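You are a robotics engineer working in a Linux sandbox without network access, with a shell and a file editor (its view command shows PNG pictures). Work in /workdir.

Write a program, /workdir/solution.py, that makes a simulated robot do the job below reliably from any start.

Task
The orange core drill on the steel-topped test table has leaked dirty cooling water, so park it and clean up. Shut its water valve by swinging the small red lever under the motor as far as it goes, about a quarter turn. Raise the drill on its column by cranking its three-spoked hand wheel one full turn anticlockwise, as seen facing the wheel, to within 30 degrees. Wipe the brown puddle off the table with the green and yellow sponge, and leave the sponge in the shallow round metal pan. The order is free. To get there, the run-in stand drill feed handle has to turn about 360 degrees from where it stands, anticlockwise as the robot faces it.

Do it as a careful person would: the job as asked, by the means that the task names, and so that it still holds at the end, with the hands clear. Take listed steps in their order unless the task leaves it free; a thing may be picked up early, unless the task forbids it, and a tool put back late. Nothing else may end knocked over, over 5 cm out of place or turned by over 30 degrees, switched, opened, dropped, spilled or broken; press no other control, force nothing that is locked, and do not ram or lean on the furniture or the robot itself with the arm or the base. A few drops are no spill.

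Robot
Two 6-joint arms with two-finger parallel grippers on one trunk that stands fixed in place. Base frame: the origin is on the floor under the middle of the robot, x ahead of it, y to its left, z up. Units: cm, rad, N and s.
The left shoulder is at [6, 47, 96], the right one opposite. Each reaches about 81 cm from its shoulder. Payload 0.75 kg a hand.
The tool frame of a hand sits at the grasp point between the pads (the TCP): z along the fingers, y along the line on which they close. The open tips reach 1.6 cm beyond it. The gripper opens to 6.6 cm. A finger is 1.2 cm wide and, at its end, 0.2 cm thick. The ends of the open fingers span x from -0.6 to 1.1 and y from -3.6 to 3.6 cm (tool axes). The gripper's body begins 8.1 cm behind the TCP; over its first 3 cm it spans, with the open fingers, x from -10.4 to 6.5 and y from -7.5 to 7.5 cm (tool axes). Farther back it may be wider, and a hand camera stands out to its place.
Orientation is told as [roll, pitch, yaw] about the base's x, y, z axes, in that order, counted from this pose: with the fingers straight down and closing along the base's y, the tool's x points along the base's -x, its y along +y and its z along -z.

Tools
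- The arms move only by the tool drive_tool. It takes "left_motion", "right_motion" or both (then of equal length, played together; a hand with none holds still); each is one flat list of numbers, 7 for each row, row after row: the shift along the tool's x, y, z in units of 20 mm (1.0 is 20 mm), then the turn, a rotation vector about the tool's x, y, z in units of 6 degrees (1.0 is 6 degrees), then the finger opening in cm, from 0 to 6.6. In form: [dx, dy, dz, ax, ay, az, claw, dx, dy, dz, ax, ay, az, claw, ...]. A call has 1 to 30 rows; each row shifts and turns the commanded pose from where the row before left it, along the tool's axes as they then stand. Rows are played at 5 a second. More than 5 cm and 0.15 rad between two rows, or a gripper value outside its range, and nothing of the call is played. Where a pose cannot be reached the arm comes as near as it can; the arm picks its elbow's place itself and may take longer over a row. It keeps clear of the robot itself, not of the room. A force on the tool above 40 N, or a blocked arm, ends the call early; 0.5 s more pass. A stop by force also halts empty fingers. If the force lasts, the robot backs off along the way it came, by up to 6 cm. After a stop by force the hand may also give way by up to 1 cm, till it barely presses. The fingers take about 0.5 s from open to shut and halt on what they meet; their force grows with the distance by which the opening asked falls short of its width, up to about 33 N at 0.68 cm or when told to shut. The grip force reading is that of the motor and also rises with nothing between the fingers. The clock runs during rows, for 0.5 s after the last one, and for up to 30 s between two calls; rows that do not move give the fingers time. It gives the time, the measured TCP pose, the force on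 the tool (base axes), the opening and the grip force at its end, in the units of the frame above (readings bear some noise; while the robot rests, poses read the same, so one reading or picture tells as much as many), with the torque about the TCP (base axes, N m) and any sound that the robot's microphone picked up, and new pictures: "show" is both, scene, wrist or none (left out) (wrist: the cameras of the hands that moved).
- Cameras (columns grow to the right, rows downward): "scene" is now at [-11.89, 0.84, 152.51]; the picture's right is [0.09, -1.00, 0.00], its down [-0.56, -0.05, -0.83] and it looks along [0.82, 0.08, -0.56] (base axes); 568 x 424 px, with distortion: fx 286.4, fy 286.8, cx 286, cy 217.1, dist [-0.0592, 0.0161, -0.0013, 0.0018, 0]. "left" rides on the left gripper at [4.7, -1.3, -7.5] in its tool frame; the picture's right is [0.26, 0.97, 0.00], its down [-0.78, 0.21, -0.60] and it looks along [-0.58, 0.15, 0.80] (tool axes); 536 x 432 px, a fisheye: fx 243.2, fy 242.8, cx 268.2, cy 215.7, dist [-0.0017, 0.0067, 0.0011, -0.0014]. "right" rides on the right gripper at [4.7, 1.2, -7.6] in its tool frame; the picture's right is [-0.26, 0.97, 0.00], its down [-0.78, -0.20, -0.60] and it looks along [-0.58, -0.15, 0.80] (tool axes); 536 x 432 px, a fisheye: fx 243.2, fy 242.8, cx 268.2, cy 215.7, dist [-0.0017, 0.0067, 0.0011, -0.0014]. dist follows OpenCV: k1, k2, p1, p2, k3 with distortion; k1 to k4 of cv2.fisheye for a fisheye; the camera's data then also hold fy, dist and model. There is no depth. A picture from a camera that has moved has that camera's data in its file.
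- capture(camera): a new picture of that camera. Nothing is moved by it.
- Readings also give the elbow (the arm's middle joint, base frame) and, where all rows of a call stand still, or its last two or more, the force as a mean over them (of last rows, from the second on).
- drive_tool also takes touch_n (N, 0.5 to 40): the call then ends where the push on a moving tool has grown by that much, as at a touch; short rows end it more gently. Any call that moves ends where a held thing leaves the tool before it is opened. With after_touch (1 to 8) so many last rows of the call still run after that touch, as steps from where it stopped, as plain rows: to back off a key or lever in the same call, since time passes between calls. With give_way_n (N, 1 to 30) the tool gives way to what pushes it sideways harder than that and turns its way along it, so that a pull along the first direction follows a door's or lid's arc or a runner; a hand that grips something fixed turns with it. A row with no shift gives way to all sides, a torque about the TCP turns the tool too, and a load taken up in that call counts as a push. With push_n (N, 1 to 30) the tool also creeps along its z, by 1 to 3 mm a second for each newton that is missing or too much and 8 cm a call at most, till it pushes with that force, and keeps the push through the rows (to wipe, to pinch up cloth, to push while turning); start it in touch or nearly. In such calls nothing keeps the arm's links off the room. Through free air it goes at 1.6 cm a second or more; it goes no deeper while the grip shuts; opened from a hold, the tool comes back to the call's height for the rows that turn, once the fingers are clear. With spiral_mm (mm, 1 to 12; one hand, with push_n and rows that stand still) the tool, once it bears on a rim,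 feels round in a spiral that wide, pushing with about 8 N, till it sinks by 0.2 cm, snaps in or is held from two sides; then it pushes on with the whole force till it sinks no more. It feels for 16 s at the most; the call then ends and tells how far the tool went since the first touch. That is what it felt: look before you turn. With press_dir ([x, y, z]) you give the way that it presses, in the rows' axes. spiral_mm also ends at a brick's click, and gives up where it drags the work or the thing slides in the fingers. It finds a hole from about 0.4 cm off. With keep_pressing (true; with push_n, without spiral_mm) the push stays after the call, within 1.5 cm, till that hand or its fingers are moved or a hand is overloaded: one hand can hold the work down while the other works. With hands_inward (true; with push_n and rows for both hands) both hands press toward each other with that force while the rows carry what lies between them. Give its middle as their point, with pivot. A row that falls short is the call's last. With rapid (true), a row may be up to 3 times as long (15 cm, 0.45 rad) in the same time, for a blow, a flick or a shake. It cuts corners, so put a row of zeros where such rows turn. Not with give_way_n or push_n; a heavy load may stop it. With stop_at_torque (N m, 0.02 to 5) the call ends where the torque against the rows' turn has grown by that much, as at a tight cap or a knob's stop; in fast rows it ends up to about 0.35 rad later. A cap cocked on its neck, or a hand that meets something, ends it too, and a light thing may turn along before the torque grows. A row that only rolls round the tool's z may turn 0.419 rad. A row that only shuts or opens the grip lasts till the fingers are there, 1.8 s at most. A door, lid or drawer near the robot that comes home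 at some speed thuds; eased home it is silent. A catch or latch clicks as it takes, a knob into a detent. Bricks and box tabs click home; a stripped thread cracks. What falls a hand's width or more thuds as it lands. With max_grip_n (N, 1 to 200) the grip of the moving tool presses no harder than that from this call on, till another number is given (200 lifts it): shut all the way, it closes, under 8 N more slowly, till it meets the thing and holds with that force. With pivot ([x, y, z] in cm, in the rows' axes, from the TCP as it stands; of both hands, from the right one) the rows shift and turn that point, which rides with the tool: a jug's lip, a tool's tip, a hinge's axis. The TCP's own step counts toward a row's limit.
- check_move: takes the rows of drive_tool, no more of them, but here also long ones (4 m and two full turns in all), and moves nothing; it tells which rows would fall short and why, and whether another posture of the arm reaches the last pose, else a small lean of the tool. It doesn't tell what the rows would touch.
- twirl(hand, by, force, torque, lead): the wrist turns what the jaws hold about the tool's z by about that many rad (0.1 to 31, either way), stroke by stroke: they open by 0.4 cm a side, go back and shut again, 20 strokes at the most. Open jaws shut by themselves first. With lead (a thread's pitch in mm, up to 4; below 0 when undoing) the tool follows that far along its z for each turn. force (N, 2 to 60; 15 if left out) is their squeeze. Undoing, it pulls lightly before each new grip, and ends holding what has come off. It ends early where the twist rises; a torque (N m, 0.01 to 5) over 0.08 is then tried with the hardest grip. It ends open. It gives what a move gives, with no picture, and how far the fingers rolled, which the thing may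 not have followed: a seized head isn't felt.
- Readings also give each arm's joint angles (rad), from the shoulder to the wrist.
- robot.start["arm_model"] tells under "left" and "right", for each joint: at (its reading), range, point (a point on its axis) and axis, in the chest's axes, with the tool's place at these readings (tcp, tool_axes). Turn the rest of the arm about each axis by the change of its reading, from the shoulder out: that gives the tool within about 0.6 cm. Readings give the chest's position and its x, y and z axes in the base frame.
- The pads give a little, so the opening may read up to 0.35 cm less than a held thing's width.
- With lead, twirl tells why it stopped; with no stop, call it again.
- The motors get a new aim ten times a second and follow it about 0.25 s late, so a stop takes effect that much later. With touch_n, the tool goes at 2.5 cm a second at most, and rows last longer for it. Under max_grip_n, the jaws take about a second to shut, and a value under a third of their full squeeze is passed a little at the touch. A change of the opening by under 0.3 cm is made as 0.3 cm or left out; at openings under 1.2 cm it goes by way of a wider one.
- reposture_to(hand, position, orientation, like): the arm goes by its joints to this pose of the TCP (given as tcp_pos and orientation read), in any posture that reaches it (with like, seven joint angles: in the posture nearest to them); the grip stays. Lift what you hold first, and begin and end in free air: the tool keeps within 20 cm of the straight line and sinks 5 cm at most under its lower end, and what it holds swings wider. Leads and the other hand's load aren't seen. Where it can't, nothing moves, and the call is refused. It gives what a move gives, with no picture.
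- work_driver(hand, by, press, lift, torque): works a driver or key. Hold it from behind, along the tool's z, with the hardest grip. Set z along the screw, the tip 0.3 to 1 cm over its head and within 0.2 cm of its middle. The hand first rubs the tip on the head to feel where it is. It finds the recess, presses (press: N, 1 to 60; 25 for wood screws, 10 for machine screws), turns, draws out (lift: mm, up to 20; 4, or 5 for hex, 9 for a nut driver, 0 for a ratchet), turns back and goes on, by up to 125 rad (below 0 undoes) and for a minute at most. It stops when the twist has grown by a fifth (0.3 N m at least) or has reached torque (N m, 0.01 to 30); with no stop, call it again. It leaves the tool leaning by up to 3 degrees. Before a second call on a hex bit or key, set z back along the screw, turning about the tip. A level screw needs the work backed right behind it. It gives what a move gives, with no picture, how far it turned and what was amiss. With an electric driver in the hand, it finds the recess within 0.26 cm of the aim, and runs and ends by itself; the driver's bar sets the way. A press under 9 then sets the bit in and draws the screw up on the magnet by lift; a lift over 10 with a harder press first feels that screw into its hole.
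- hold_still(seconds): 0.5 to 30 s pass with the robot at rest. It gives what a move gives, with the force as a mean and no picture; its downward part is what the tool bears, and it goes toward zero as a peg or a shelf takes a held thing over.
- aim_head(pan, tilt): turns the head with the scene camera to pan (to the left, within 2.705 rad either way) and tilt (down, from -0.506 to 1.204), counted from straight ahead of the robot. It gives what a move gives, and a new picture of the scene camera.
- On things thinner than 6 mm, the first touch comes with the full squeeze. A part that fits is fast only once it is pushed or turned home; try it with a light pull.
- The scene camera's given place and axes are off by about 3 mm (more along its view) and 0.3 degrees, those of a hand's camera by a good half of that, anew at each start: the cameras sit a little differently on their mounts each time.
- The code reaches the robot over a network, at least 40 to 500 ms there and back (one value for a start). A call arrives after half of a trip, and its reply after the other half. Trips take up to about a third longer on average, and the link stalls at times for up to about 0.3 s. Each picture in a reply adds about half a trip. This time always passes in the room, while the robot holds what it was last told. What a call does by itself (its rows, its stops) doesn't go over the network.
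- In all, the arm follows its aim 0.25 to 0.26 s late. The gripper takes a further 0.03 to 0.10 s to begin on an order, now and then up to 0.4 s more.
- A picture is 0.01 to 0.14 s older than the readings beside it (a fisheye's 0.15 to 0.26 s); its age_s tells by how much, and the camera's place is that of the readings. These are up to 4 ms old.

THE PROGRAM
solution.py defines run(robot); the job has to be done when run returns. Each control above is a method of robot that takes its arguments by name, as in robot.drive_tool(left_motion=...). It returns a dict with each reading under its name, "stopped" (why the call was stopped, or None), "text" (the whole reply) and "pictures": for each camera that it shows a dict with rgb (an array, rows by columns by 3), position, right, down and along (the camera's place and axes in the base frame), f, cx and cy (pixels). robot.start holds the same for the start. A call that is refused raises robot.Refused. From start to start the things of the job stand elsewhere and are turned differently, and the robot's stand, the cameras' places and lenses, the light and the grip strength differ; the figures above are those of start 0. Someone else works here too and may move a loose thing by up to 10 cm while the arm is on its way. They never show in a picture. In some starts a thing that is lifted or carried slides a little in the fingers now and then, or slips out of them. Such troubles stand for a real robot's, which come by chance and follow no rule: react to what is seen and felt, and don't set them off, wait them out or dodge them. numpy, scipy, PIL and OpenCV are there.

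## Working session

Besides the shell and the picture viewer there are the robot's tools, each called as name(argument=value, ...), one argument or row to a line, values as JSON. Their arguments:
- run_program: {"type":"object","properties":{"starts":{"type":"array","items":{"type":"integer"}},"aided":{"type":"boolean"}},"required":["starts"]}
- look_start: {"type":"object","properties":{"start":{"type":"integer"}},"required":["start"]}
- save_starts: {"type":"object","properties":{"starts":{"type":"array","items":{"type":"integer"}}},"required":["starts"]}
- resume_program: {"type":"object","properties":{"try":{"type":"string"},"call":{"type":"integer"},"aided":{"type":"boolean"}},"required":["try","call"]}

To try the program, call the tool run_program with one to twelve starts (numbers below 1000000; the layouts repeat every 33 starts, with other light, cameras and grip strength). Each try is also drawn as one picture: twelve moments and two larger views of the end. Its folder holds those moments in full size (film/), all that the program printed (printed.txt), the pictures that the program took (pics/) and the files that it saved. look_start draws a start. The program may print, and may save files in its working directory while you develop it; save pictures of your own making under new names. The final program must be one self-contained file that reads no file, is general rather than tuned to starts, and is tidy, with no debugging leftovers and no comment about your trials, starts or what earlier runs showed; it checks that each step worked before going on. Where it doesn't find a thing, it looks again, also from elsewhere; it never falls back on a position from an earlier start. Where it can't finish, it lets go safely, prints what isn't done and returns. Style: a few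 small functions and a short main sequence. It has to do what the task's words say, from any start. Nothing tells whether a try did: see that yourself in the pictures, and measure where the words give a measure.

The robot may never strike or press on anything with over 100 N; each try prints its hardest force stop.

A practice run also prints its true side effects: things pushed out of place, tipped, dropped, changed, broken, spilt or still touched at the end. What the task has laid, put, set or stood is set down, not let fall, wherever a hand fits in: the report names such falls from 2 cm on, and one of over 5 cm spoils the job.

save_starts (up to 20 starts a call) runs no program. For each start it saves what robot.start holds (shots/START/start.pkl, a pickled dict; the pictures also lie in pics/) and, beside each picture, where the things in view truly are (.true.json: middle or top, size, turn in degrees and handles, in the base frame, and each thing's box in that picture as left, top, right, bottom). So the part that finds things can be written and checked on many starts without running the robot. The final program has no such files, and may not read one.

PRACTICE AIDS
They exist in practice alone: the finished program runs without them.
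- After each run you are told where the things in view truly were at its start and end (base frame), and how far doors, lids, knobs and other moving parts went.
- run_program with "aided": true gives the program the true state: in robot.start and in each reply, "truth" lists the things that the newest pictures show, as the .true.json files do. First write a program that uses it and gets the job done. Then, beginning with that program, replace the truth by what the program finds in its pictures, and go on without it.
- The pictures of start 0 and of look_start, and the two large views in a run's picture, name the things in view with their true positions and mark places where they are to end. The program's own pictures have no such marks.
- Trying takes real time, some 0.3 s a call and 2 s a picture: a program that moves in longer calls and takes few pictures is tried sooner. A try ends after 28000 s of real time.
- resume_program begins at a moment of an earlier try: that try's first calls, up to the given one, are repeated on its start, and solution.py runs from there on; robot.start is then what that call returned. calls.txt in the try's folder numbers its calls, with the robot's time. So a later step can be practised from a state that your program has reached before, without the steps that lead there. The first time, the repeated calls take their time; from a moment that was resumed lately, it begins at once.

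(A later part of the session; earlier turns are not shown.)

```bash
cd /workdir && python3 dev/mk.py final && wc solution.py && awk 'length>120' solution.py | head; python3 -m pyflakes solution.py 2>&1 | head; sed -n 1,260p solution.py
```

```text
 1305  8024 60580 solution.py
python3.13: No module named pyflakes
"""Park the core drill (wheel and valve), wipe up its leak and leave the sponge in the pan.

Units are cm, rad and N. Poses are 4x4 matrices in the bench frame: its origin is on the floor under the
hand wheel's shaft, x runs along that shaft into the bench, y to the left and z up.
"""
from contextlib import suppress

import cv2
import numpy as np
from scipy.ndimage import map_coordinates, maximum_filter1d
from scipy.optimize import least_squares
from scipy.sparse.csgraph import dijkstra
from scipy.spatial.transform import Rotation

X, Y, Z = 0, 1, 2
DEG = np.pi / 180
inv, norm = np.linalg.inv, np.linalg.norm


class Failed(Exception):
    """A step could not be done."""


# ---------------------------------------------------------------- geometry

def turn(axis, angle):
    """Rotations about one axis, one for each angle."""
    T = np.tile(np.eye(4), np.shape(angle) + (1, 1))
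    i, j = (axis + 1) % 3, (axis + 2) % 3
    T[..., i, i] = T[..., j, j] = np.cos(angle)
    T[..., j, i], T[..., i, j] = np.sin(angle), -np.sin(angle)
    return T


def xyz(x=0.0, y=0.0, z=0.0):
    return np.stack(np.broadcast_arrays(x, y, z), -1).astype(float)


def shift(by):
    T = np.tile(np.eye(4), np.shape(by)[:-1] + (1, 1))
    T[..., :3, 3] = by
    return T


def lifted(poses, height):
    return shift(xyz(z=height)) @ poses


def spin(vector):
    T = np.eye(4)
    T[:3, :3] = Rotation.from_rotvec(vector).as_matrix()
    return T


def twist(T):
    """The rotation vector of a pose."""
    return Rotation.from_matrix(T[..., :3, :3]).as_rotvec()


def angles_of(T):
    """The roll, pitch and yaw of a pose."""
    yaw = np.arctan2(T[Y, X], T[X, X])
    rest = turn(Z, -yaw) @ T
    return [float(a) for a in (np.arctan2(-rest[Y, Z], rest[Y, Y]), np.arctan2(-rest[Z, X], rest[X, X]), yaw)]


def place(T):
    return T[..., :3, 3]


def carry(T, points):
    """Points (n, 3) given in the frames T."""
    return points @ T[..., :3, :3].swapaxes(-1, -2) + T[..., None, :3, 3]


def unit(vectors):
    return vectors / norm(vectors, axis=-1, keepdims=True)


def frame(origin, z, about_y):
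    """Frames with that z axis and a y axis as near the given one as can be."""
    x = unit(np.cross(about_y, z))
    T = shift(origin + 0 * x)
    T[..., :3, :3] = np.stack(np.broadcast_arrays(x, np.cross(unit(z), x), unit(z)), -1)
    return T


def wrap(angle, period):
    return (angle + period / 2) % period - period / 2


def grid(*ranges):
    """All combinations of the values, as one flat array for each range."""
    return [g.ravel() for g in np.meshgrid(*ranges, indexing="ij")]


def between(A, B, step):
    """Poses on the straight way from A to B, about step cm apart."""
    w = twist(inv(A) @ B)
    n = int(max(norm(place(B) - place(A)), 32 * norm(w)) / step) + 1
    return [shift((place(B) - place(A)) * s) @ A @ spin(w * s) for s in np.arange(1, n + 1) / n]


# ---------------------------------------------------------------- the bench and what stands on it

TOP = 72.0
NEAR, FAR, RIGHT, LEFT = -29.7, 32.4, -62.6, 61.4
HUB_Z, RISE = 108.5, 8.8 / (2 * np.pi)
GRIP = shift(xyz(-11.9, 0, 15.5)) @ turn(Y, -12 * DEG)
PIVOT = xyz(-1.6, -8.8, 94.2)
LEVER_OPEN, LEVER_SHUT = 10 * DEG, 90 * DEG
SPONGE = xyz(9.4, 6.35, 3.2)
PAN_RADIUS, PAN_HEIGHT = 7.0, 3.0

# Solids are boxes (x from, x to, y from, y to, z from, z to) grown by a radius.
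FIXTURES = np.array([
    [NEAR, FAR, RIGHT, LEFT, 0, TOP, 0],  # table
    [0, 22, 34, 58.5, TOP, 89.5, 0],  # control box
    [-1.0, 0, 52.1, 52.1, 77.8, 77.8, 1.8],  # power switch
    [-1.0, 0, 40.4, 40.4, 77.8, 77.8, 1.8],  # volts dial
    [3, 16, 24, 32.5, TOP, 93, 0],  # socket and plug
    [24, FAR, 20, 58, TOP, 106, 0],  # back board
    [-2, 25, 10, 31, TOP, 75, 0],  # cord
    [-8, 8, -9.5, 9.5, TOP, 80, 0],  # foot of the stand
    [-3, 3, 1.5, 8.5, TOP, 155, 0],  # column
    [-3, 25, -58, -17, TOP, 82, 0],  # goggles and ear muffs
])
CARRIAGE = np.array([
    [-4.5, 4.5, -6, 13, 99, 119, 0],  # slide and its lock
    [-3, 3, -5, 1, 110, 125, 0],  # switch
    [0, 0, -13.5, -13.5, 103, 126, 7],  # motor
    [0, 0, -13.8, -13.8, 93.3, 97, 3.3],  # neck
    [0, 0, -13.8, -13.8, 86, 91, 1.5],  # spindle
    [-8.5, -4, 0, 0, HUB_Z, HUB_Z, 1.8],  # hub
])
TRUNK = np.array([[-40, 17.5, -60.5, 60.5, 77.3, 83.3, 1], [-14, 6, 42, 52, 83, 91, 1],
                  [-14, 6, -52, -42, 83, 91, 1], [-30, -8, -12, 12, 83, 160, 1]])


def balls(centres, radius):
    return np.c_[np.repeat(centres, 2, axis=1), np.broadcast_to(radius, len(centres))]


def gap(points, solids):
    """The distance from each point to the nearest solid."""
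    beyond = np.maximum(solids[:, 0:6:2] - points[..., None, :], points[..., None, :] - solids[:, 1:6:2])
    return (norm(np.maximum(beyond, 0), axis=-1) + np.minimum(beyond.max(-1), 0) - solids[:, 6]).min(-1)


class Bench:
    """Where the bench stands, how its wheel stood and how far that has been turned, and what lies on it."""

    def __init__(self, pose, mount=np.eye(4)):
        self.pose, self.mount = pose, mount
        self.phase = self.turned = 0.0
        self.pan = self.sponge = self.puddle = self.dirt = None
        self.lookout = 0

    def carriage(self, turned=None):
        return shift(xyz(z=RISE * (self.turned if turned is None else turned)))

    def spoke(self, index, turned):
        """The frame of a spoke's grip: z outward along the spoke, y the way that raises the drill."""
        angle = self.phase + 120 * DEG * index + turned
        return shift(xyz(z=HUB_Z)) @ self.carriage(turned) @ turn(X, -angle) @ GRIP

    def solids(self, turned=None, without=()):
        turned = self.turned if turned is None else turned
        found = [FIXTURES, CARRIAGE + RISE * turned * np.array([0, 0, 0, 0, 1, 1, 0])]
        along = np.array([-11.5, -9, -6.5, -4.5, -2.5, -0.5, 1.7])
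        found += [balls(carry(self.spoke(i, turned), xyz(z=along)), 1.2) for i in range(3) if i not in without]
        if self.pan is not None and "pan" not in without:
            round_ = np.arange(0, 360, 18) * DEG
            found.append(balls(self.pan + xyz(PAN_RADIUS * np.cos(round_), PAN_RADIUS * np.sin(round_), 2.4), 0.7))
        if self.sponge is not None and "sponge" not in without:
            found.append(balls(carry(self.sponge, xyz(*grid([-3, 0, 3], [-1.5, 1.5]))), 1.7))
        return np.vstack(found)


# ---------------------------------------------------------------- arms

ELBOW, FOREARM, HAND = xyz(6, 0, 30), 30.0, 20.0
LOW = np.array([-175, -104, 2, -175, -105, -175]) * DEG
HIGH = np.array([175, 70, 178, 175, 126, 175]) * DEG
STIFFNESS = np.array([190, 160, 260, 70, 120, 50]) * 100.0
LAG_UP, LAG_DOWN = np.array([[0.1, -0.5, 0.25, 0, 0, 0], [-0.15, -1.7, -0.6, 0, 0, 0]]) * DEG
SWEEP = np.array([60, 60, 45, 15, 20, 10])
UPPER_ARM = np.array([[0, 0, 0, 0, 0, 18, 5.2]])
RANDOM = np.random.default_rng(0)
WIDE = 6.6
TIP = shift(xyz(0.25, 0, 1.6))
BACK, STAND_OFF, REACH = shift(xyz(z=[-7, -5, HAND]))


def links(q):
    """The frames of the upper arm, the forearm and the tool, seen from the shoulder."""
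    upper = turn(Z, q[..., 0]) @ turn(Y, q[..., 1])
    fore = upper @ shift(ELBOW) @ turn(Y, q[..., 2])
    wrist = fore @ shift(xyz(z=FOREARM)) @ turn(Z, q[..., 3]) @ turn(Y, q[..., 4]) @ turn(Z, q[..., 5])
    return upper, fore, wrist @ shift(xyz(z=HAND))


def slack(q):
    """How far postures keep from the joints' ends, a stretched elbow, a straight wrist and the waist's axis."""
    ends = np.minimum(q - LOW - np.array([0, 0, 30, 0, 0, 0]) * DEG, HIGH - q).min(-1)
    outreach = norm(place(links(q)[2] @ inv(REACH))[..., :2], axis=-1)
    return np.nan_to_num(np.min([ends, np.abs(q[..., 4]) - 8 * DEG, outreach * 1.5 * DEG], 0), nan=-1.0)


def wrist_swing(pose, goal):
    """The step that takes a tool from its pose to the goal's place by swinging the hand about the wrist."""
    reach = place(REACH @ inv(pose) @ goal)
    return inv(REACH) @ spin(np.cross([0, 0, 1], unit(reach))) @ shift(xyz(z=norm(reach)))


def find_way(start, goal, free_share):
    """Postures from start to goal, found by growing a tree at random from each till they meet; None if they don't."""
    def grow(tree, target):
        branch = tree[norm((np.array([branch[-1] for branch in tree]) - target) * SWEEP, axis=1).argmin()]
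        share = free_share(branch[-1], target)
        tip = target if share == 1 else branch[-1] + 0.7 * share * (target - branch[-1])
        if share > 0 and (slack(tip) > 4 * DEG or tip is start or tip is goal):
            tree.append(branch + [tip])

    trees = [[start]], [[goal]]
    for _ in range(800):
        small, large = sorted(trees, key=len)
        grow(large, small[-1][-1])
        if large[-1][-1] is small[-1][-1]:
            return trees[0][-1] + trees[1][-1][-2::-1]
        via = small[RANDOM.integers(len(small))][-1] + RANDOM.uniform(0.1, 0.9) * RANDOM.normal(size=6)
        grow(small, np.clip(via, LOW + 8 * DEG, HIGH - 8 * DEG))
    return None


def shortened(way, free_share):
    """The way with its corners cut, from either end in turn."""
    for _ in range(4):
        spots = [q for leg in zip(way, way[1:]) for q in np.linspace(*leg, 5)[1:]]
        spots = [q for q in spots[:-1] if slack(q) > 4 * DEG] + way[-1:]
        way = way[:1]
        while spots:
            k = next((k for k in range(len(spots) - 1, 0, -1) if free_share(way[-1], spots[k]) == 1), 0)
            way, spots = way + [spots[k]], spots[k + 1:]
        way.reverse()
    return way


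def hand_balls(opening, side):
    """Balls (x, y, z, radius) that cover a hand, in its tool frame."""
    z = np.array([1.1, 0, -1.3, -2.8, -4.5, -6.5])
    thick = np.minimum(0.2 + 0.5 * (1.6 - z), 4)
    fingers = [np.c_[xyz(0.25, s * (opening + thick) / 2, z), np.maximum(thick / 2, 0.5)] for s in (-1, 1)]
    rail = [[0, y, -9.8, 2.2] for y in (-5.8, -3, 0, 3, 5.8)]
    rest = [[4.7, -1.3 * side, -8.3, 2.1], [-8, 0, -10.7, 3.0], [-4.5, 0, -12.5, 2.2],
            [0, 0, -13, 3.3], [0, 0, -16.5, 3.3], [0, 0, -20, 3.3]]
    return np.vstack(fingers + [rail, rest])


class Arm:
```

```bash
cd /workdir && sed -n 260,700p solution.py
```

```text
class Arm:
    """One arm: its kinematics, its clearance from the bench, and the pose that it was last told."""

    def __init__(self, robot, bench, name):
        self.robot, self.bench, self.name = robot, bench, name
        self.side = 1 if name == "left" else -1
        self.signs = np.array([-self.side, 1, 1, -self.side, 1, -self.side])
        shoulder = np.add(robot.start["chest position"], robot.start["arm_model"][name]["point"][1])
        self.shoulder = inv(bench.pose) @ shift(shoulder)
        self.claw, self.balked = WIDE, np.empty((0, 6))
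        self.read(robot.start)
        self.aim, self.home = self.pose, self.q
        self.mount = fit_mount(robot.start["pictures"][name], bench.pose @ self.pose, self.side)

    def read(self, reply):
        tilt = Rotation.from_euler("xyz", reply[self.name + "_orientation"]).as_rotvec()
        self.pose = inv(self.bench.pose) @ shift(reply[self.name + "_tcp_pos"]) @ spin(tilt) @ turn(Y, np.pi)
        self.q = np.delete(reply[self.name + "_joint angles"], 2) * self.signs
        self.opening, self.squeeze = reply[self.name + "_opening"], reply[self.name + "_grip_force"]
        self.stopped = reply["stopped"] or ("out of reach" if "out of reach" in reply["text"] else None)

    def tool(self, q):
        return self.shoulder @ links(q)[2]

    def joints(self, poses, way=None):
        """Joint angles for tool poses, the wrist bent that way (1, -1 or as now); NaN where out of reach."""
        way = way or np.copysign(1, self.q[4])
        T = inv(self.shoulder) @ poses
        x, y, z = np.moveaxis(place(T) - HAND * T[..., :3, Z], -1, 0)
        upper, offset = norm(ELBOW), np.arctan2(ELBOW[X], ELBOW[Z])
        cosine = (x * x + y * y + z * z - upper ** 2 - FOREARM ** 2) / (2 * upper * FOREARM)
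        bend = np.arccos(np.where(np.abs(cosine) <= 1, cosine, np.nan))
        waist = np.arctan2(y, x)
        lean = np.arctan2(np.hypot(x, y), z) - np.arctan2(FOREARM * np.sin(bend), upper + FOREARM * np.cos(bend))
        W = way * turn(Y, -lean - bend) @ turn(Z, -waist) @ T
        wrist = way * np.arccos(np.clip(way * W[..., 2, 2], -1, 1))
        return np.stack([waist, lean - offset, bend + offset, np.arctan2(W[..., 1, 2], W[..., 0, 2]),
                         wrist, np.arctan2(W[..., 2, 1], -W[..., 2, 0])], -1)

    def straining(self, pose, force):
        """The aim that makes the soft joints push with this force while the tool is held at the pose."""
        q = self.joints(pose)
        levers = (place(self.tool(q + 1e-4 * np.eye(6))) - place(self.tool(q))) / 1e-4
        return self.tool(q + levers @ force / STIFFNESS)

    def clearance(self, q, solids, opening, beyond=2.0):
        """The room round the arm in each posture; what lies beyond that depth in the tool may touch."""
        upper, fore, tool = (self.shoulder @ T for T in links(q))
        hand = hand_balls(opening, self.side)
        hand = hand[hand[:, Z] < beyond]
        points = np.concatenate([carry(upper, xyz([0, 0, 0, 6], 0, [18, 24, 30, 30])),
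                                 carry(fore, xyz(z=[5, 10, 15, 20, 25])), carry(tool, hand[:, :3])], -2)
        radii = np.r_[np.full(9, 3.8), hand[:, 3]]
        own = np.minimum(gap(carry(self.bench.pose, points), TRUNK), norm(points - place(self.shoulder), axis=-1) - 6)
        folded = gap(carry(inv(upper) @ tool, hand[:, :3]), UPPER_ARM) - hand[:, 3]
        return np.minimum((np.minimum(gap(points, solids), own) - radii).min(-1), folded.min(-1))

    def ease(self, paths, way=None):
        """The postures along each path of poses, and the least slack on it.

        That is below 0 where the path cannot be followed, or passes a posture that the arm has failed to get to."""
        q = self.joints(paths, way)
        smooth = np.abs(np.diff(q, axis=-2)).max((-1, -2), initial=0) < 60 * DEG
        balked = (np.abs(q[..., None, :5] - self.balked[:, :5]) < 4 * DEG).all(-1).any((-1, -2))
        return q, np.where(smooth & ~balked, slack(q).min(-1), -1.0)

    def rate(self, paths, solids, opening, beyond=2.0, way=None):
        """How freely each path can be followed: 1 with ease and room to spare, 0 or less not at all."""
        q, spare = self.ease(paths, way)
        room = np.full(len(paths), -1.0)
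        for k in np.flatnonzero(spare > 0):
            room[k] = self.clearance(q[k], solids, opening, beyond).min()
        margins = np.clip([spare / (25 * DEG), room / 2.5], -1, 1)
        return margins.min(0) * (0.8 + 0.2 * margins.max(0))

    def route(self, goal):
        """The postures on a way to the goal that keeps clear of all; near its ends, as clear as those are."""
        def free_share(a, b):
            q = np.linspace(a, b, int(np.abs(b - a) @ SWEEP / 2.5) + 2)[1:]
            wanted = [spare - 0.3 + 0.15 * norm(place(self.tool(q)) - end, axis=-1) for end, spare in ends]
            clear = self.clearance(q, solids, self.claw) >= np.minimum(room, np.minimum(*wanted))
            return np.cumprod(clear).mean()

        solids = self.bench.solids()
        ends = [(place(self.tool(q)), self.clearance(q, solids, self.claw)) for q in (self.q, goal)]
        for room in (3.5, 2.8, 2.1, 1.4):
            way = find_way(self.q, goal, free_share)
            if way is not None:
                return shortened(way, free_share)
        raise Failed(f"no free way for the {self.name} arm")

    def play(self, poses, claw=None, **options):
        """Drives the tool through the poses, one row each. Tells whether it ran without a stop."""
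        self.claw = self.claw if claw is None else claw
        for first in range(0, len(poses), 30):
            aims = np.array([self.aim, *poses[first:first + 30]])
            steps = inv(aims[:-1]) @ aims[1:]
            rows = np.c_[place(steps) / 2, twist(steps) / (6 * DEG), np.full(len(steps), self.claw)]
            self.read(self.robot.drive_tool(**{self.name + "_motion": rows.ravel().tolist()}, **options))
            self.aim = self.pose if self.stopped else aims[-1]
            if self.stopped:
                return False
        return True

    def glide(self, *goals, step=1.5, **options):
        """Straight moves from one pose to the next."""
        if not np.isfinite(goals).all():
            raise Failed(f"out of the {self.name} arm's reach")
        legs = zip((self.aim,) + goals, goals)
        return self.play([pose for a, b in legs for pose in between(a, b, step)], **options)

    def grip(self, claw):
        self.play([self.aim] * 3, claw)

    def pointing(self, goal):
        """The aim that brings the tool to the goal's place by the wrist."""
        return self.aim @ wrist_swing(self.pose, goal)

    def lag_toward(self, target):
        """How far the aim has to lead each joint, against its sag and friction, on the way to a posture."""
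        lag, miss = np.nan_to_num(self.joints(self.aim) - self.q), target - self.q
        lag = np.where(miss > 0.2 * DEG, np.maximum(lag, LAG_UP), lag)
        return np.where(miss < -0.2 * DEG, np.minimum(lag, LAG_DOWN), lag)

    def move(self, goal, within=0.3, step=1.2):
        """Brings the tool itself, rather than its aim, to the goal."""
        target = self.joints(goal)
        for _ in range(6):
            off, askew = place(inv(self.pose) @ goal), np.abs(target - self.q)[3:].max() > 8 * DEG
            if norm(off) < within and not askew:
                return True
            sideways = abs(off[Z]) < within and norm(off) < 1 and not askew
            aim = self.pointing(goal) if sideways else self.tool(target + self.lag_toward(target))
            if not norm(place(aim) - place(goal)) < 5 or not (self.glide(aim, step=step) or "held" in self.stopped):
                break
        return norm(place(goal) - place(self.pose)) < 2 * within

    def swing(self, q):
        """Goes to a posture nearby, by the joints or else by rows along the same way. Tells whether it got there."""
        goal = self.bench.pose @ self.tool(q) @ turn(Y, -np.pi)
        try:
            self.read(self.robot.reposture_to(hand=self.name, like=np.insert(q * self.signs, 2, 0).tolist(),
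                                              position=place(goal).tolist(), orientation=angles_of(goal)))
            self.aim = self.pose if self.stopped else self.tool(q)
        except self.robot.Refused:
            self.glide(*self.tool(np.linspace(self.q, q, 12)[1:]))
        return not self.stopped and np.abs(self.q - q).max() < 15 * DEG

    def travel(self, goal, way=None):
        """Goes through free air to a pose."""
        target = self.joints(goal, way)
        if not slack(target) > -5 * DEG:
            raise Failed(f"out of the {self.name} arm's reach")
        for stride in (30, 22, 15, 10):
            vias, stops = self.route(target), []
            for a, b in zip(vias, vias[1:]):
                leg = np.linspace(a, b, int(norm((b - a) * SWEEP) / stride) + 2)[1:-1]
                stops += [*leg[np.abs(leg[:, 4]) > 15 * DEG], b]
            if all(map(self.swing, stops)):
                return
        self.balked = np.vstack([self.balked, target])
        raise Failed(f"the {self.name} arm did not get where it was sent")

    def let_go(self):
        """Opens the fingers and draws them clear: straight up from the table, else back the way they point."""
        if place(self.pose)[Z] < TOP + 8:
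            up = self.joints(lifted(self.pose, [0.3, 5]))
            eased, clear = self.tool(up + self.lag_toward(up[1]))
            self.glide(eased, step=0.6)  # the hand drifts as the joints reverse: let that be over before it opens
            self.grip(WIDE)
            self.glide(clear, step=0.5)
        else:
            self.grip(WIDE)
            if self.clearance(self.q, self.bench.solids(), WIDE) < 0.5:
                self.move(self.pose @ STAND_OFF, 0.8)

    def go_home(self):
        """Goes back to the first posture, leaning back from it where that would be close to the wheel."""
        rests = self.home - np.outer([0, 15, 30], [0, 1, 0, 0, 0, 0]) * DEG
        rest = rests[np.minimum(self.clearance(rests, self.bench.solids(), WIDE), 6).argmax()]
        if np.abs(self.q - rest).max() > 5 * DEG:
            self.travel(self.tool(rest), 1)


# ---------------------------------------------------------------- seeing

class View:
    """A picture with the pose of its camera, in the given frame."""

    def __init__(self, picture, base=np.eye(4), mount=np.eye(4)):
        self.picture, self.rgb = picture, picture["rgb"].astype(np.float32)
        given = np.eye(4)
        given[:3] = np.transpose([picture[key] for key in ("right", "down", "along", "position")])
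        self.pose = inv(base) @ given @ mount

    def colours(self, points):
        """The red, green and blue seen toward each point; NaN where that is outside the picture."""
        p, k = self.picture, self.picture["dist"]
        x, y, z = np.moveaxis((points - place(self.pose)) @ self.pose[:3, :3], -1, 0)
        off = np.arctan2(np.hypot(x, y), z)
        if p["model"] == "fisheye":
            scale = np.polyval([k[3], k[2], k[1], k[0], 1], off ** 2) * off / (np.hypot(x, y) + 1e-9)
            u, v = x * scale, y * scale
        else:
            x, y = x / np.maximum(z, 1e-3), y / np.maximum(z, 1e-3)
            r2 = x * x + y * y
            scale = np.polyval([k[4], k[1], k[0], 1], r2)
            u = x * scale + 2 * k[2] * x * y + k[3] * (r2 + 2 * x * x)
            v = y * scale + 2 * k[3] * x * y + k[2] * (r2 + 2 * y * y)
        at = np.where(off < 62 * DEG, [p["fy"] * v + p["cy"], p["f"] * u + p["cx"]], -9)
        return np.array([map_coordinates(self.rgb[..., c], at, order=1, cval=np.nan) for c in range(3)])


def patches(plane, mask):
    """The points of each patch of the plane that the mask marks, filled out to its hull; largest first."""
    mask = np.uint8(mask)
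    outlines = cv2.findContours(cv2.morphologyEx(mask, cv2.MORPH_OPEN, np.ones((5, 5))), cv2.RETR_EXTERNAL,
                                cv2.CHAIN_APPROX_SIMPLE)[0]
    hulls = map(cv2.convexHull, sorted(outlines, key=cv2.contourArea, reverse=True))
    return [plane[cv2.fillConvexPoly(0 * mask, hull, 1) > 0] for hull in hulls]


def oblong(points):
    """The middle, the long way, the length and the width of a flat, four-sided patch."""
    middle, ways = points.mean(0), np.linalg.eigh(np.cov(points.T))[1][:, 1:]
    a, b, c, _ = cv2.boxPoints(cv2.minAreaRect(np.float32((points - middle) @ ways))) @ ways.T
    sides = unit(np.array(sorted([a - b, c - b], key=norm, reverse=True)))
    return middle, sides[0], *np.sqrt(12) * (points @ sides.T).std(0)


def fit_outline(view, pose, edges, shade, leeway, reaches):
    """Moves a frame till its edges (pairs of ends, clockwise as seen) lie where the shade rises most steeply outward.

    Gives the frame and the share of the outline that was found."""
    starts, ends = np.moveaxis(edges, 1, 0)
    points, along = np.vstack(np.linspace(starts, ends, 20)), np.tile(ends - starts, (20, 1))
    eye, focal = place(view.pose), view.picture["f"]

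    def moved(x):
        return pose @ shift(x[:3]) @ spin(x[3:])

    def normals(x):
        return unit(np.cross(carry(moved(x), points) - eye, along @ moved(x)[:3, :3].T))

    def misfit(x):
        return np.r_[(normals(x) * rays).sum(1)[sharp] * focal / 0.7, x / leeway]

    x = np.zeros(6)
    for reach in reaches:
        pixels = np.arange(-reach, reach, 0.25)[:, None, None]
        across = unit(carry(moved(x), points) - eye) + pixels * normals(x) / focal
        level = shade(*view.colours(eye + across))
        rise = np.nan_to_num(level[12:] - level[:-12])
        rays, sharp = across[rise.argmax(0) + 6, np.arange(len(points))], rise.max(0) > 1
        fit = least_squares(misfit, x, loss="cauchy", x_scale=leeway)
        x = fit.x
    return moved(x), (np.abs(fit.fun[:-6]) < 2).sum() / len(points)


def fit_mount(picture, tool, side):
    """The error of a hand camera's mount, from where it shows the open fingers."""
    edges = xyz([[-0.43, -0.16], [1.14, 2.36], [-0.36, -1.16], [2.06, 0.97]],
                side * np.array([[-3.35], [-3.35], [3.35], [3.35]]), [[-2.5, 1], [1, -2.5], [1, -2.5], [-2.5, 1]])
    view = View(picture, tool)
    fingers, _ = fit_outline(view, np.eye(4), edges[:, ::side], lambda r, g, b: 4 * np.log(r + g + b + 40),
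                             np.repeat([0.3, 0.003], 3), (16, 6))
    return inv(view.pose) @ inv(fingers) @ view.pose


def scene_view(robot, bench):
    return View(robot.capture(camera="scene")["pictures"]["scene"], bench.pose, bench.mount)


def hand_view(arm):
    return View(arm.robot.capture(camera=arm.name)["pictures"][arm.name], arm.bench.pose, arm.mount)


def table_edges():
    """Points along the free edges of the table top, and the way inward from each."""
    sides = [((NEAR, RIGHT), (NEAR, LEFT), (1, 0)), ((FAR, RIGHT), (FAR, 15), (-1, 0)),
             ((NEAR, RIGHT), (FAR, RIGHT), (0, 1)), ((NEAR, LEFT), (0, LEFT), (0, -1))]
    rows = np.array([[*p, TOP, *inward, 0] for a, b, inward in sides
                     for p in np.linspace(a, b, int(norm(np.subtract(a, b))))[2:-2]])
    return rows[:, :3], rows[:, 3:]


def rough_bench(view):
    """x, y and yaw of the bench, from the outline of its bright top seen from above."""
    edge, inward = table_edges()
    floor = xyz(*np.meshgrid(np.arange(-100, 200), np.arange(-150, 150), indexing="ij"), TOP)
    above = np.nan_to_num(np.clip(view.colours(floor).min(0) / view.rgb.mean(), 0.55, 1.45), nan=1)
    matches = []
    for yaw in np.arange(-80, 81, 2) * DEG:
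        outline = np.zeros((151, 151), np.float32)
        for depth in (-3, -1.5, 1.5, 3):
            cells = np.round(carry(turn(Z, yaw), edge + depth * inward)).astype(int) + 75
            np.add.at(outline, (cells[:, X], cells[:, Y]), np.sign(depth))
        match = cv2.filter2D(above, -1, outline)
        matches.append((match.max(), *floor.reshape(-1, 3)[match.argmax(), :2], yaw))
    return max(matches)[1:]


def fit_bench(picture):
    """The bench, with the error of the scene camera's mount fitted to the table's edges; None if not seen."""
    edge, inward = table_edges()
    given = View(picture).pose

    def guess(x):
        tilt = spin(x[3] * given[:3, X] + x[4] * np.cross(given[:3, X], [0, 0, 1]))
        true = shift(place(given) + xyz(z=x[5])) @ tilt @ shift(-place(given)) @ given
        return Bench(shift(xyz(*x[:2])) @ turn(Z, x[2]), inv(given) @ true)

    def misfit(x):
        bench = guess(x)
        camera = inv(bench.pose) @ given @ bench.mount
        normal = np.cross(edge - place(camera), np.cross(inward, [0, 0, 1]))
        off = (normal * (rays @ camera[:3, :3].T)).sum(1) / norm(normal, axis=1) / norm(rays, axis=1)
        return np.r_[off[sharp] * picture["f"] / 0.5, x[3:] / [0.008, 0.008, 0.6]]

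    x = np.r_[rough_bench(View(picture)), 0, 0, 0]
    for reach in (3, 1.5, 1.5):
        view = View(picture, guess(x).pose, guess(x).mount)
        across = edge[:, None] + np.arange(-reach - 0.3, reach + 0.3, 0.05)[:, None] * inward[:, None]
        light = view.colours(across).min(0)
        rise = np.nan_to_num(light[:, 12:] - light[:, :-12])
        sharp = rise.max(1) > 35
        rays = carry(inv(view.pose), across[np.arange(len(edge)), rise.argmax(1) + 6])
        fit = least_squares(misfit, x, loss="cauchy")
        x = fit.x
    found = np.abs(inward[sharp][np.abs(fit.fun[:-3]) < 2]).sum(0)[:2] / np.abs(inward).sum(0)[:2]
    return guess(x) if found.min() > 0.3 else None  # the long edges and the short ones both have to show


# ---------------------------------------------------------------- the hand wheel

FULL_TURN = 357 * DEG
BRACE, CLASP, LOOSE = 15.0, 1.6, 2.0


def spoke_outline(view, spokes, length):
    """How plainly the picture shows both edges of a spoke, a steel rod with a black grip, in each frame."""
    along = np.arange(2 - length, 2.1, 0.5)
    radius = np.where(along > -3.3, 1.05, 0.6)[:, None]
    centres = carry(spokes, xyz(z=along))
    sight = centres - place(view.pose)
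    side = unit(np.cross(spokes[..., None, :3, Z], sight))
    blur = 0.17 + 0.003 * norm(sight, axis=-1, keepdims=True)
    edges = []
    for sign in (-1, 1):
        inner, outer = (np.sqrt(view.colours(centres + sign * side * (radius + b))) for b in (-blur, blur))
        plain = np.where(along > -3.3, np.clip(11 - inner.max(0), -1, 3) / 3, 1)
        edges.append(np.nan_to_num(np.minimum(norm(inner - outer, axis=0) / 5, 1) * plain).mean(-1))
    return np.minimum(*edges) + np.add(*edges) / 2


def seen_turn(view, bench, doubt):
    """How far the wheel has been turned, by where its spokes are seen; None if they are not."""
    angles, aside = grid(bench.turned + np.arange(-doubt, doubt, 0.5 * DEG), np.arange(-1.6, 1.7, 0.4))
    match = np.mean([spoke_outline(view, bench.spoke(i, angles) @ shift(xyz(y=aside)), 12.5) for i in range(3)], 0)
    return (angles + aside / GRIP[Z, 3])[match.argmax()] if match.max() > 0.8 else None


def grip_offset(view, spoke, hand):
    """Where the hand's camera shows a spoke's grip, in the frame where it is expected; zero if it does not show."""
    x, y, z, roll = grid(np.arange(-3, 5.6, 0.5), np.arange(-3.6, 3.7, 0.2), [0, 2], [-8 * DEG, 0, 8 * DEG])
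    axes = (inv(spoke) @ hand)[:3, :3].T
    spokes = spoke @ shift(xyz(x, y, z) @ axes) @ turn(X, roll)
    rod, grip = (np.sqrt(view.colours(carry(spokes, xyz(z=np.linspace(at, at + 2, 6))))) for at in (-5.8, -2.8))
    step = np.nan_to_num(rod.min(0) - grip.max(0)).mean(-1)
    match = spoke_outline(view, spokes, 7.5) + step / 8 - 0.06 * np.hypot(x, y)
    return xyz(x, y)[match.argmax()] @ axes * (match.max() > 1.8)


def swung(wrist, spokes):
    """The poses of a hand that reaches from one wrist point to each of the spokes."""
    reach, outward = place(spokes) - wrist, spokes[..., :3, Z]
    across = reach - outward * (reach * outward).sum(-1, keepdims=True)
    z = across + outward * np.sqrt(HAND ** 2 - (across * across).sum(-1, keepdims=True))
    return frame(wrist + z, z, np.cross(outward, z))


def plan_stroke(arm):
    """The spoke, end angle, wrist point and wrist bend for a stroke that the wrist can make alone."""
    bench, plans = arm.bench, []
    left = FULL_TURN - bench.turned
    for index, share, way in zip(*grid(range(3), [1, 0.75, 0.5, 0.25], [-1, 1])):
        angles = bench.turned + np.linspace(0, share * left / np.ceil(left / (140 * DEG)), 13)
        wrist = place(bench.carriage(angles[7])) + xyz(-24.7, 0, HUB_Z + 0.4)
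        path = swung(wrist, bench.spoke(index, np.r_[angles, angles[-1] + 12 * DEG]))
        q, spare = arm.ease(np.r_[[path[0] @ BACK], path, [path[-2] @ BACK]], way)
        if spare > 0:
            room = min(arm.clearance(q[k + 1], bench.solids(angles[k], [index]), WIDE) for k in range(13))
            rightward = -place(path)[:, Y].mean() / GRIP[Z, 3]
            worth = angles[-1] - angles[0] + min(spare, 25 * DEG) + 0.3 * rightward - 0.05 * np.abs(q[0] - arm.q).max()
            plans += [(worth, index, angles[-1], wrist, way)] if room > 1 else []
    if not plans:
        raise Failed("no spoke of the hand wheel is within reach")
    return max(plans, key=lambda plan: plan[0])[1:]


def crank(arm, spoke, turned, until):
    """Turns the wheel by the gripped spoke: the wrist swings it round while the big joints brace.

    After a stop by force the hold is loosened, so that the pads can slide along the spoke."""
    bench, lead, stalls, ran = arm.bench, 2 * DEG, 0, True
    wrist = place(arm.pose @ inv(REACH))
    while turned < until - 3 * DEG and stalls < 4 and arm.opening > arm.claw + 0.07:
        angles = np.linspace(turned, min(turned + 24 * DEG, until), 6)[1:]
        aims = map(arm.straining, swung(wrist, spoke(angles + lead)), BRACE * spoke(angles)[:, :3, Y])
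        ran = arm.glide(*aims, step=1.8, claw=arm.claw if ran else LOOSE)
        near = turned + np.arange(-30, 60, 0.5) * DEG
        now = near[norm(place(spoke(near)) - place(arm.pose), axis=1).argmin()]
        lead = min(lead + 0.7 * (angles[-1] - now), 14 * DEG) if ran else lead
        stalls = 0 if now > turned + 2 * DEG else stalls + 1
        bench.turned = turned = now
    arm.glide(shift(xyz(z=1)) @ arm.pose)


def stroke(arm):
    """Grips a spoke, cranks it as far as the wrist allows and lets go."""
    bench = arm.bench
    index, until, wrist, way = plan_stroke(arm)
    ready = swung(wrist, bench.spoke(index, bench.turned)) @ BACK
    arm.travel(ready, way)
    arm.move(ready, 1.0)
    offset = grip_offset(hand_view(arm), bench.spoke(index, bench.turned), arm.pose)
    turned = bench.turned + offset[Y] / GRIP[Z, 3]

    def spoke(angles):  # a hand that points amiss misses by less once it is there
        return bench.spoke(index, angles) @ shift(offset * xyz(0.75, 0, 0.75))

    if arm.move(swung(wrist, spoke(turned)), 0.5):
        arm.grip(CLASP)
        crank(arm, spoke, turned, until)
        arm.grip(WIDE)
    elif arm.stopped == "out of reach":
        arm.balked = np.vstack([arm.balked, arm.joints(ready, way)])
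    arm.glide(arm.aim @ BACK)


def raise_drill(arm):
```

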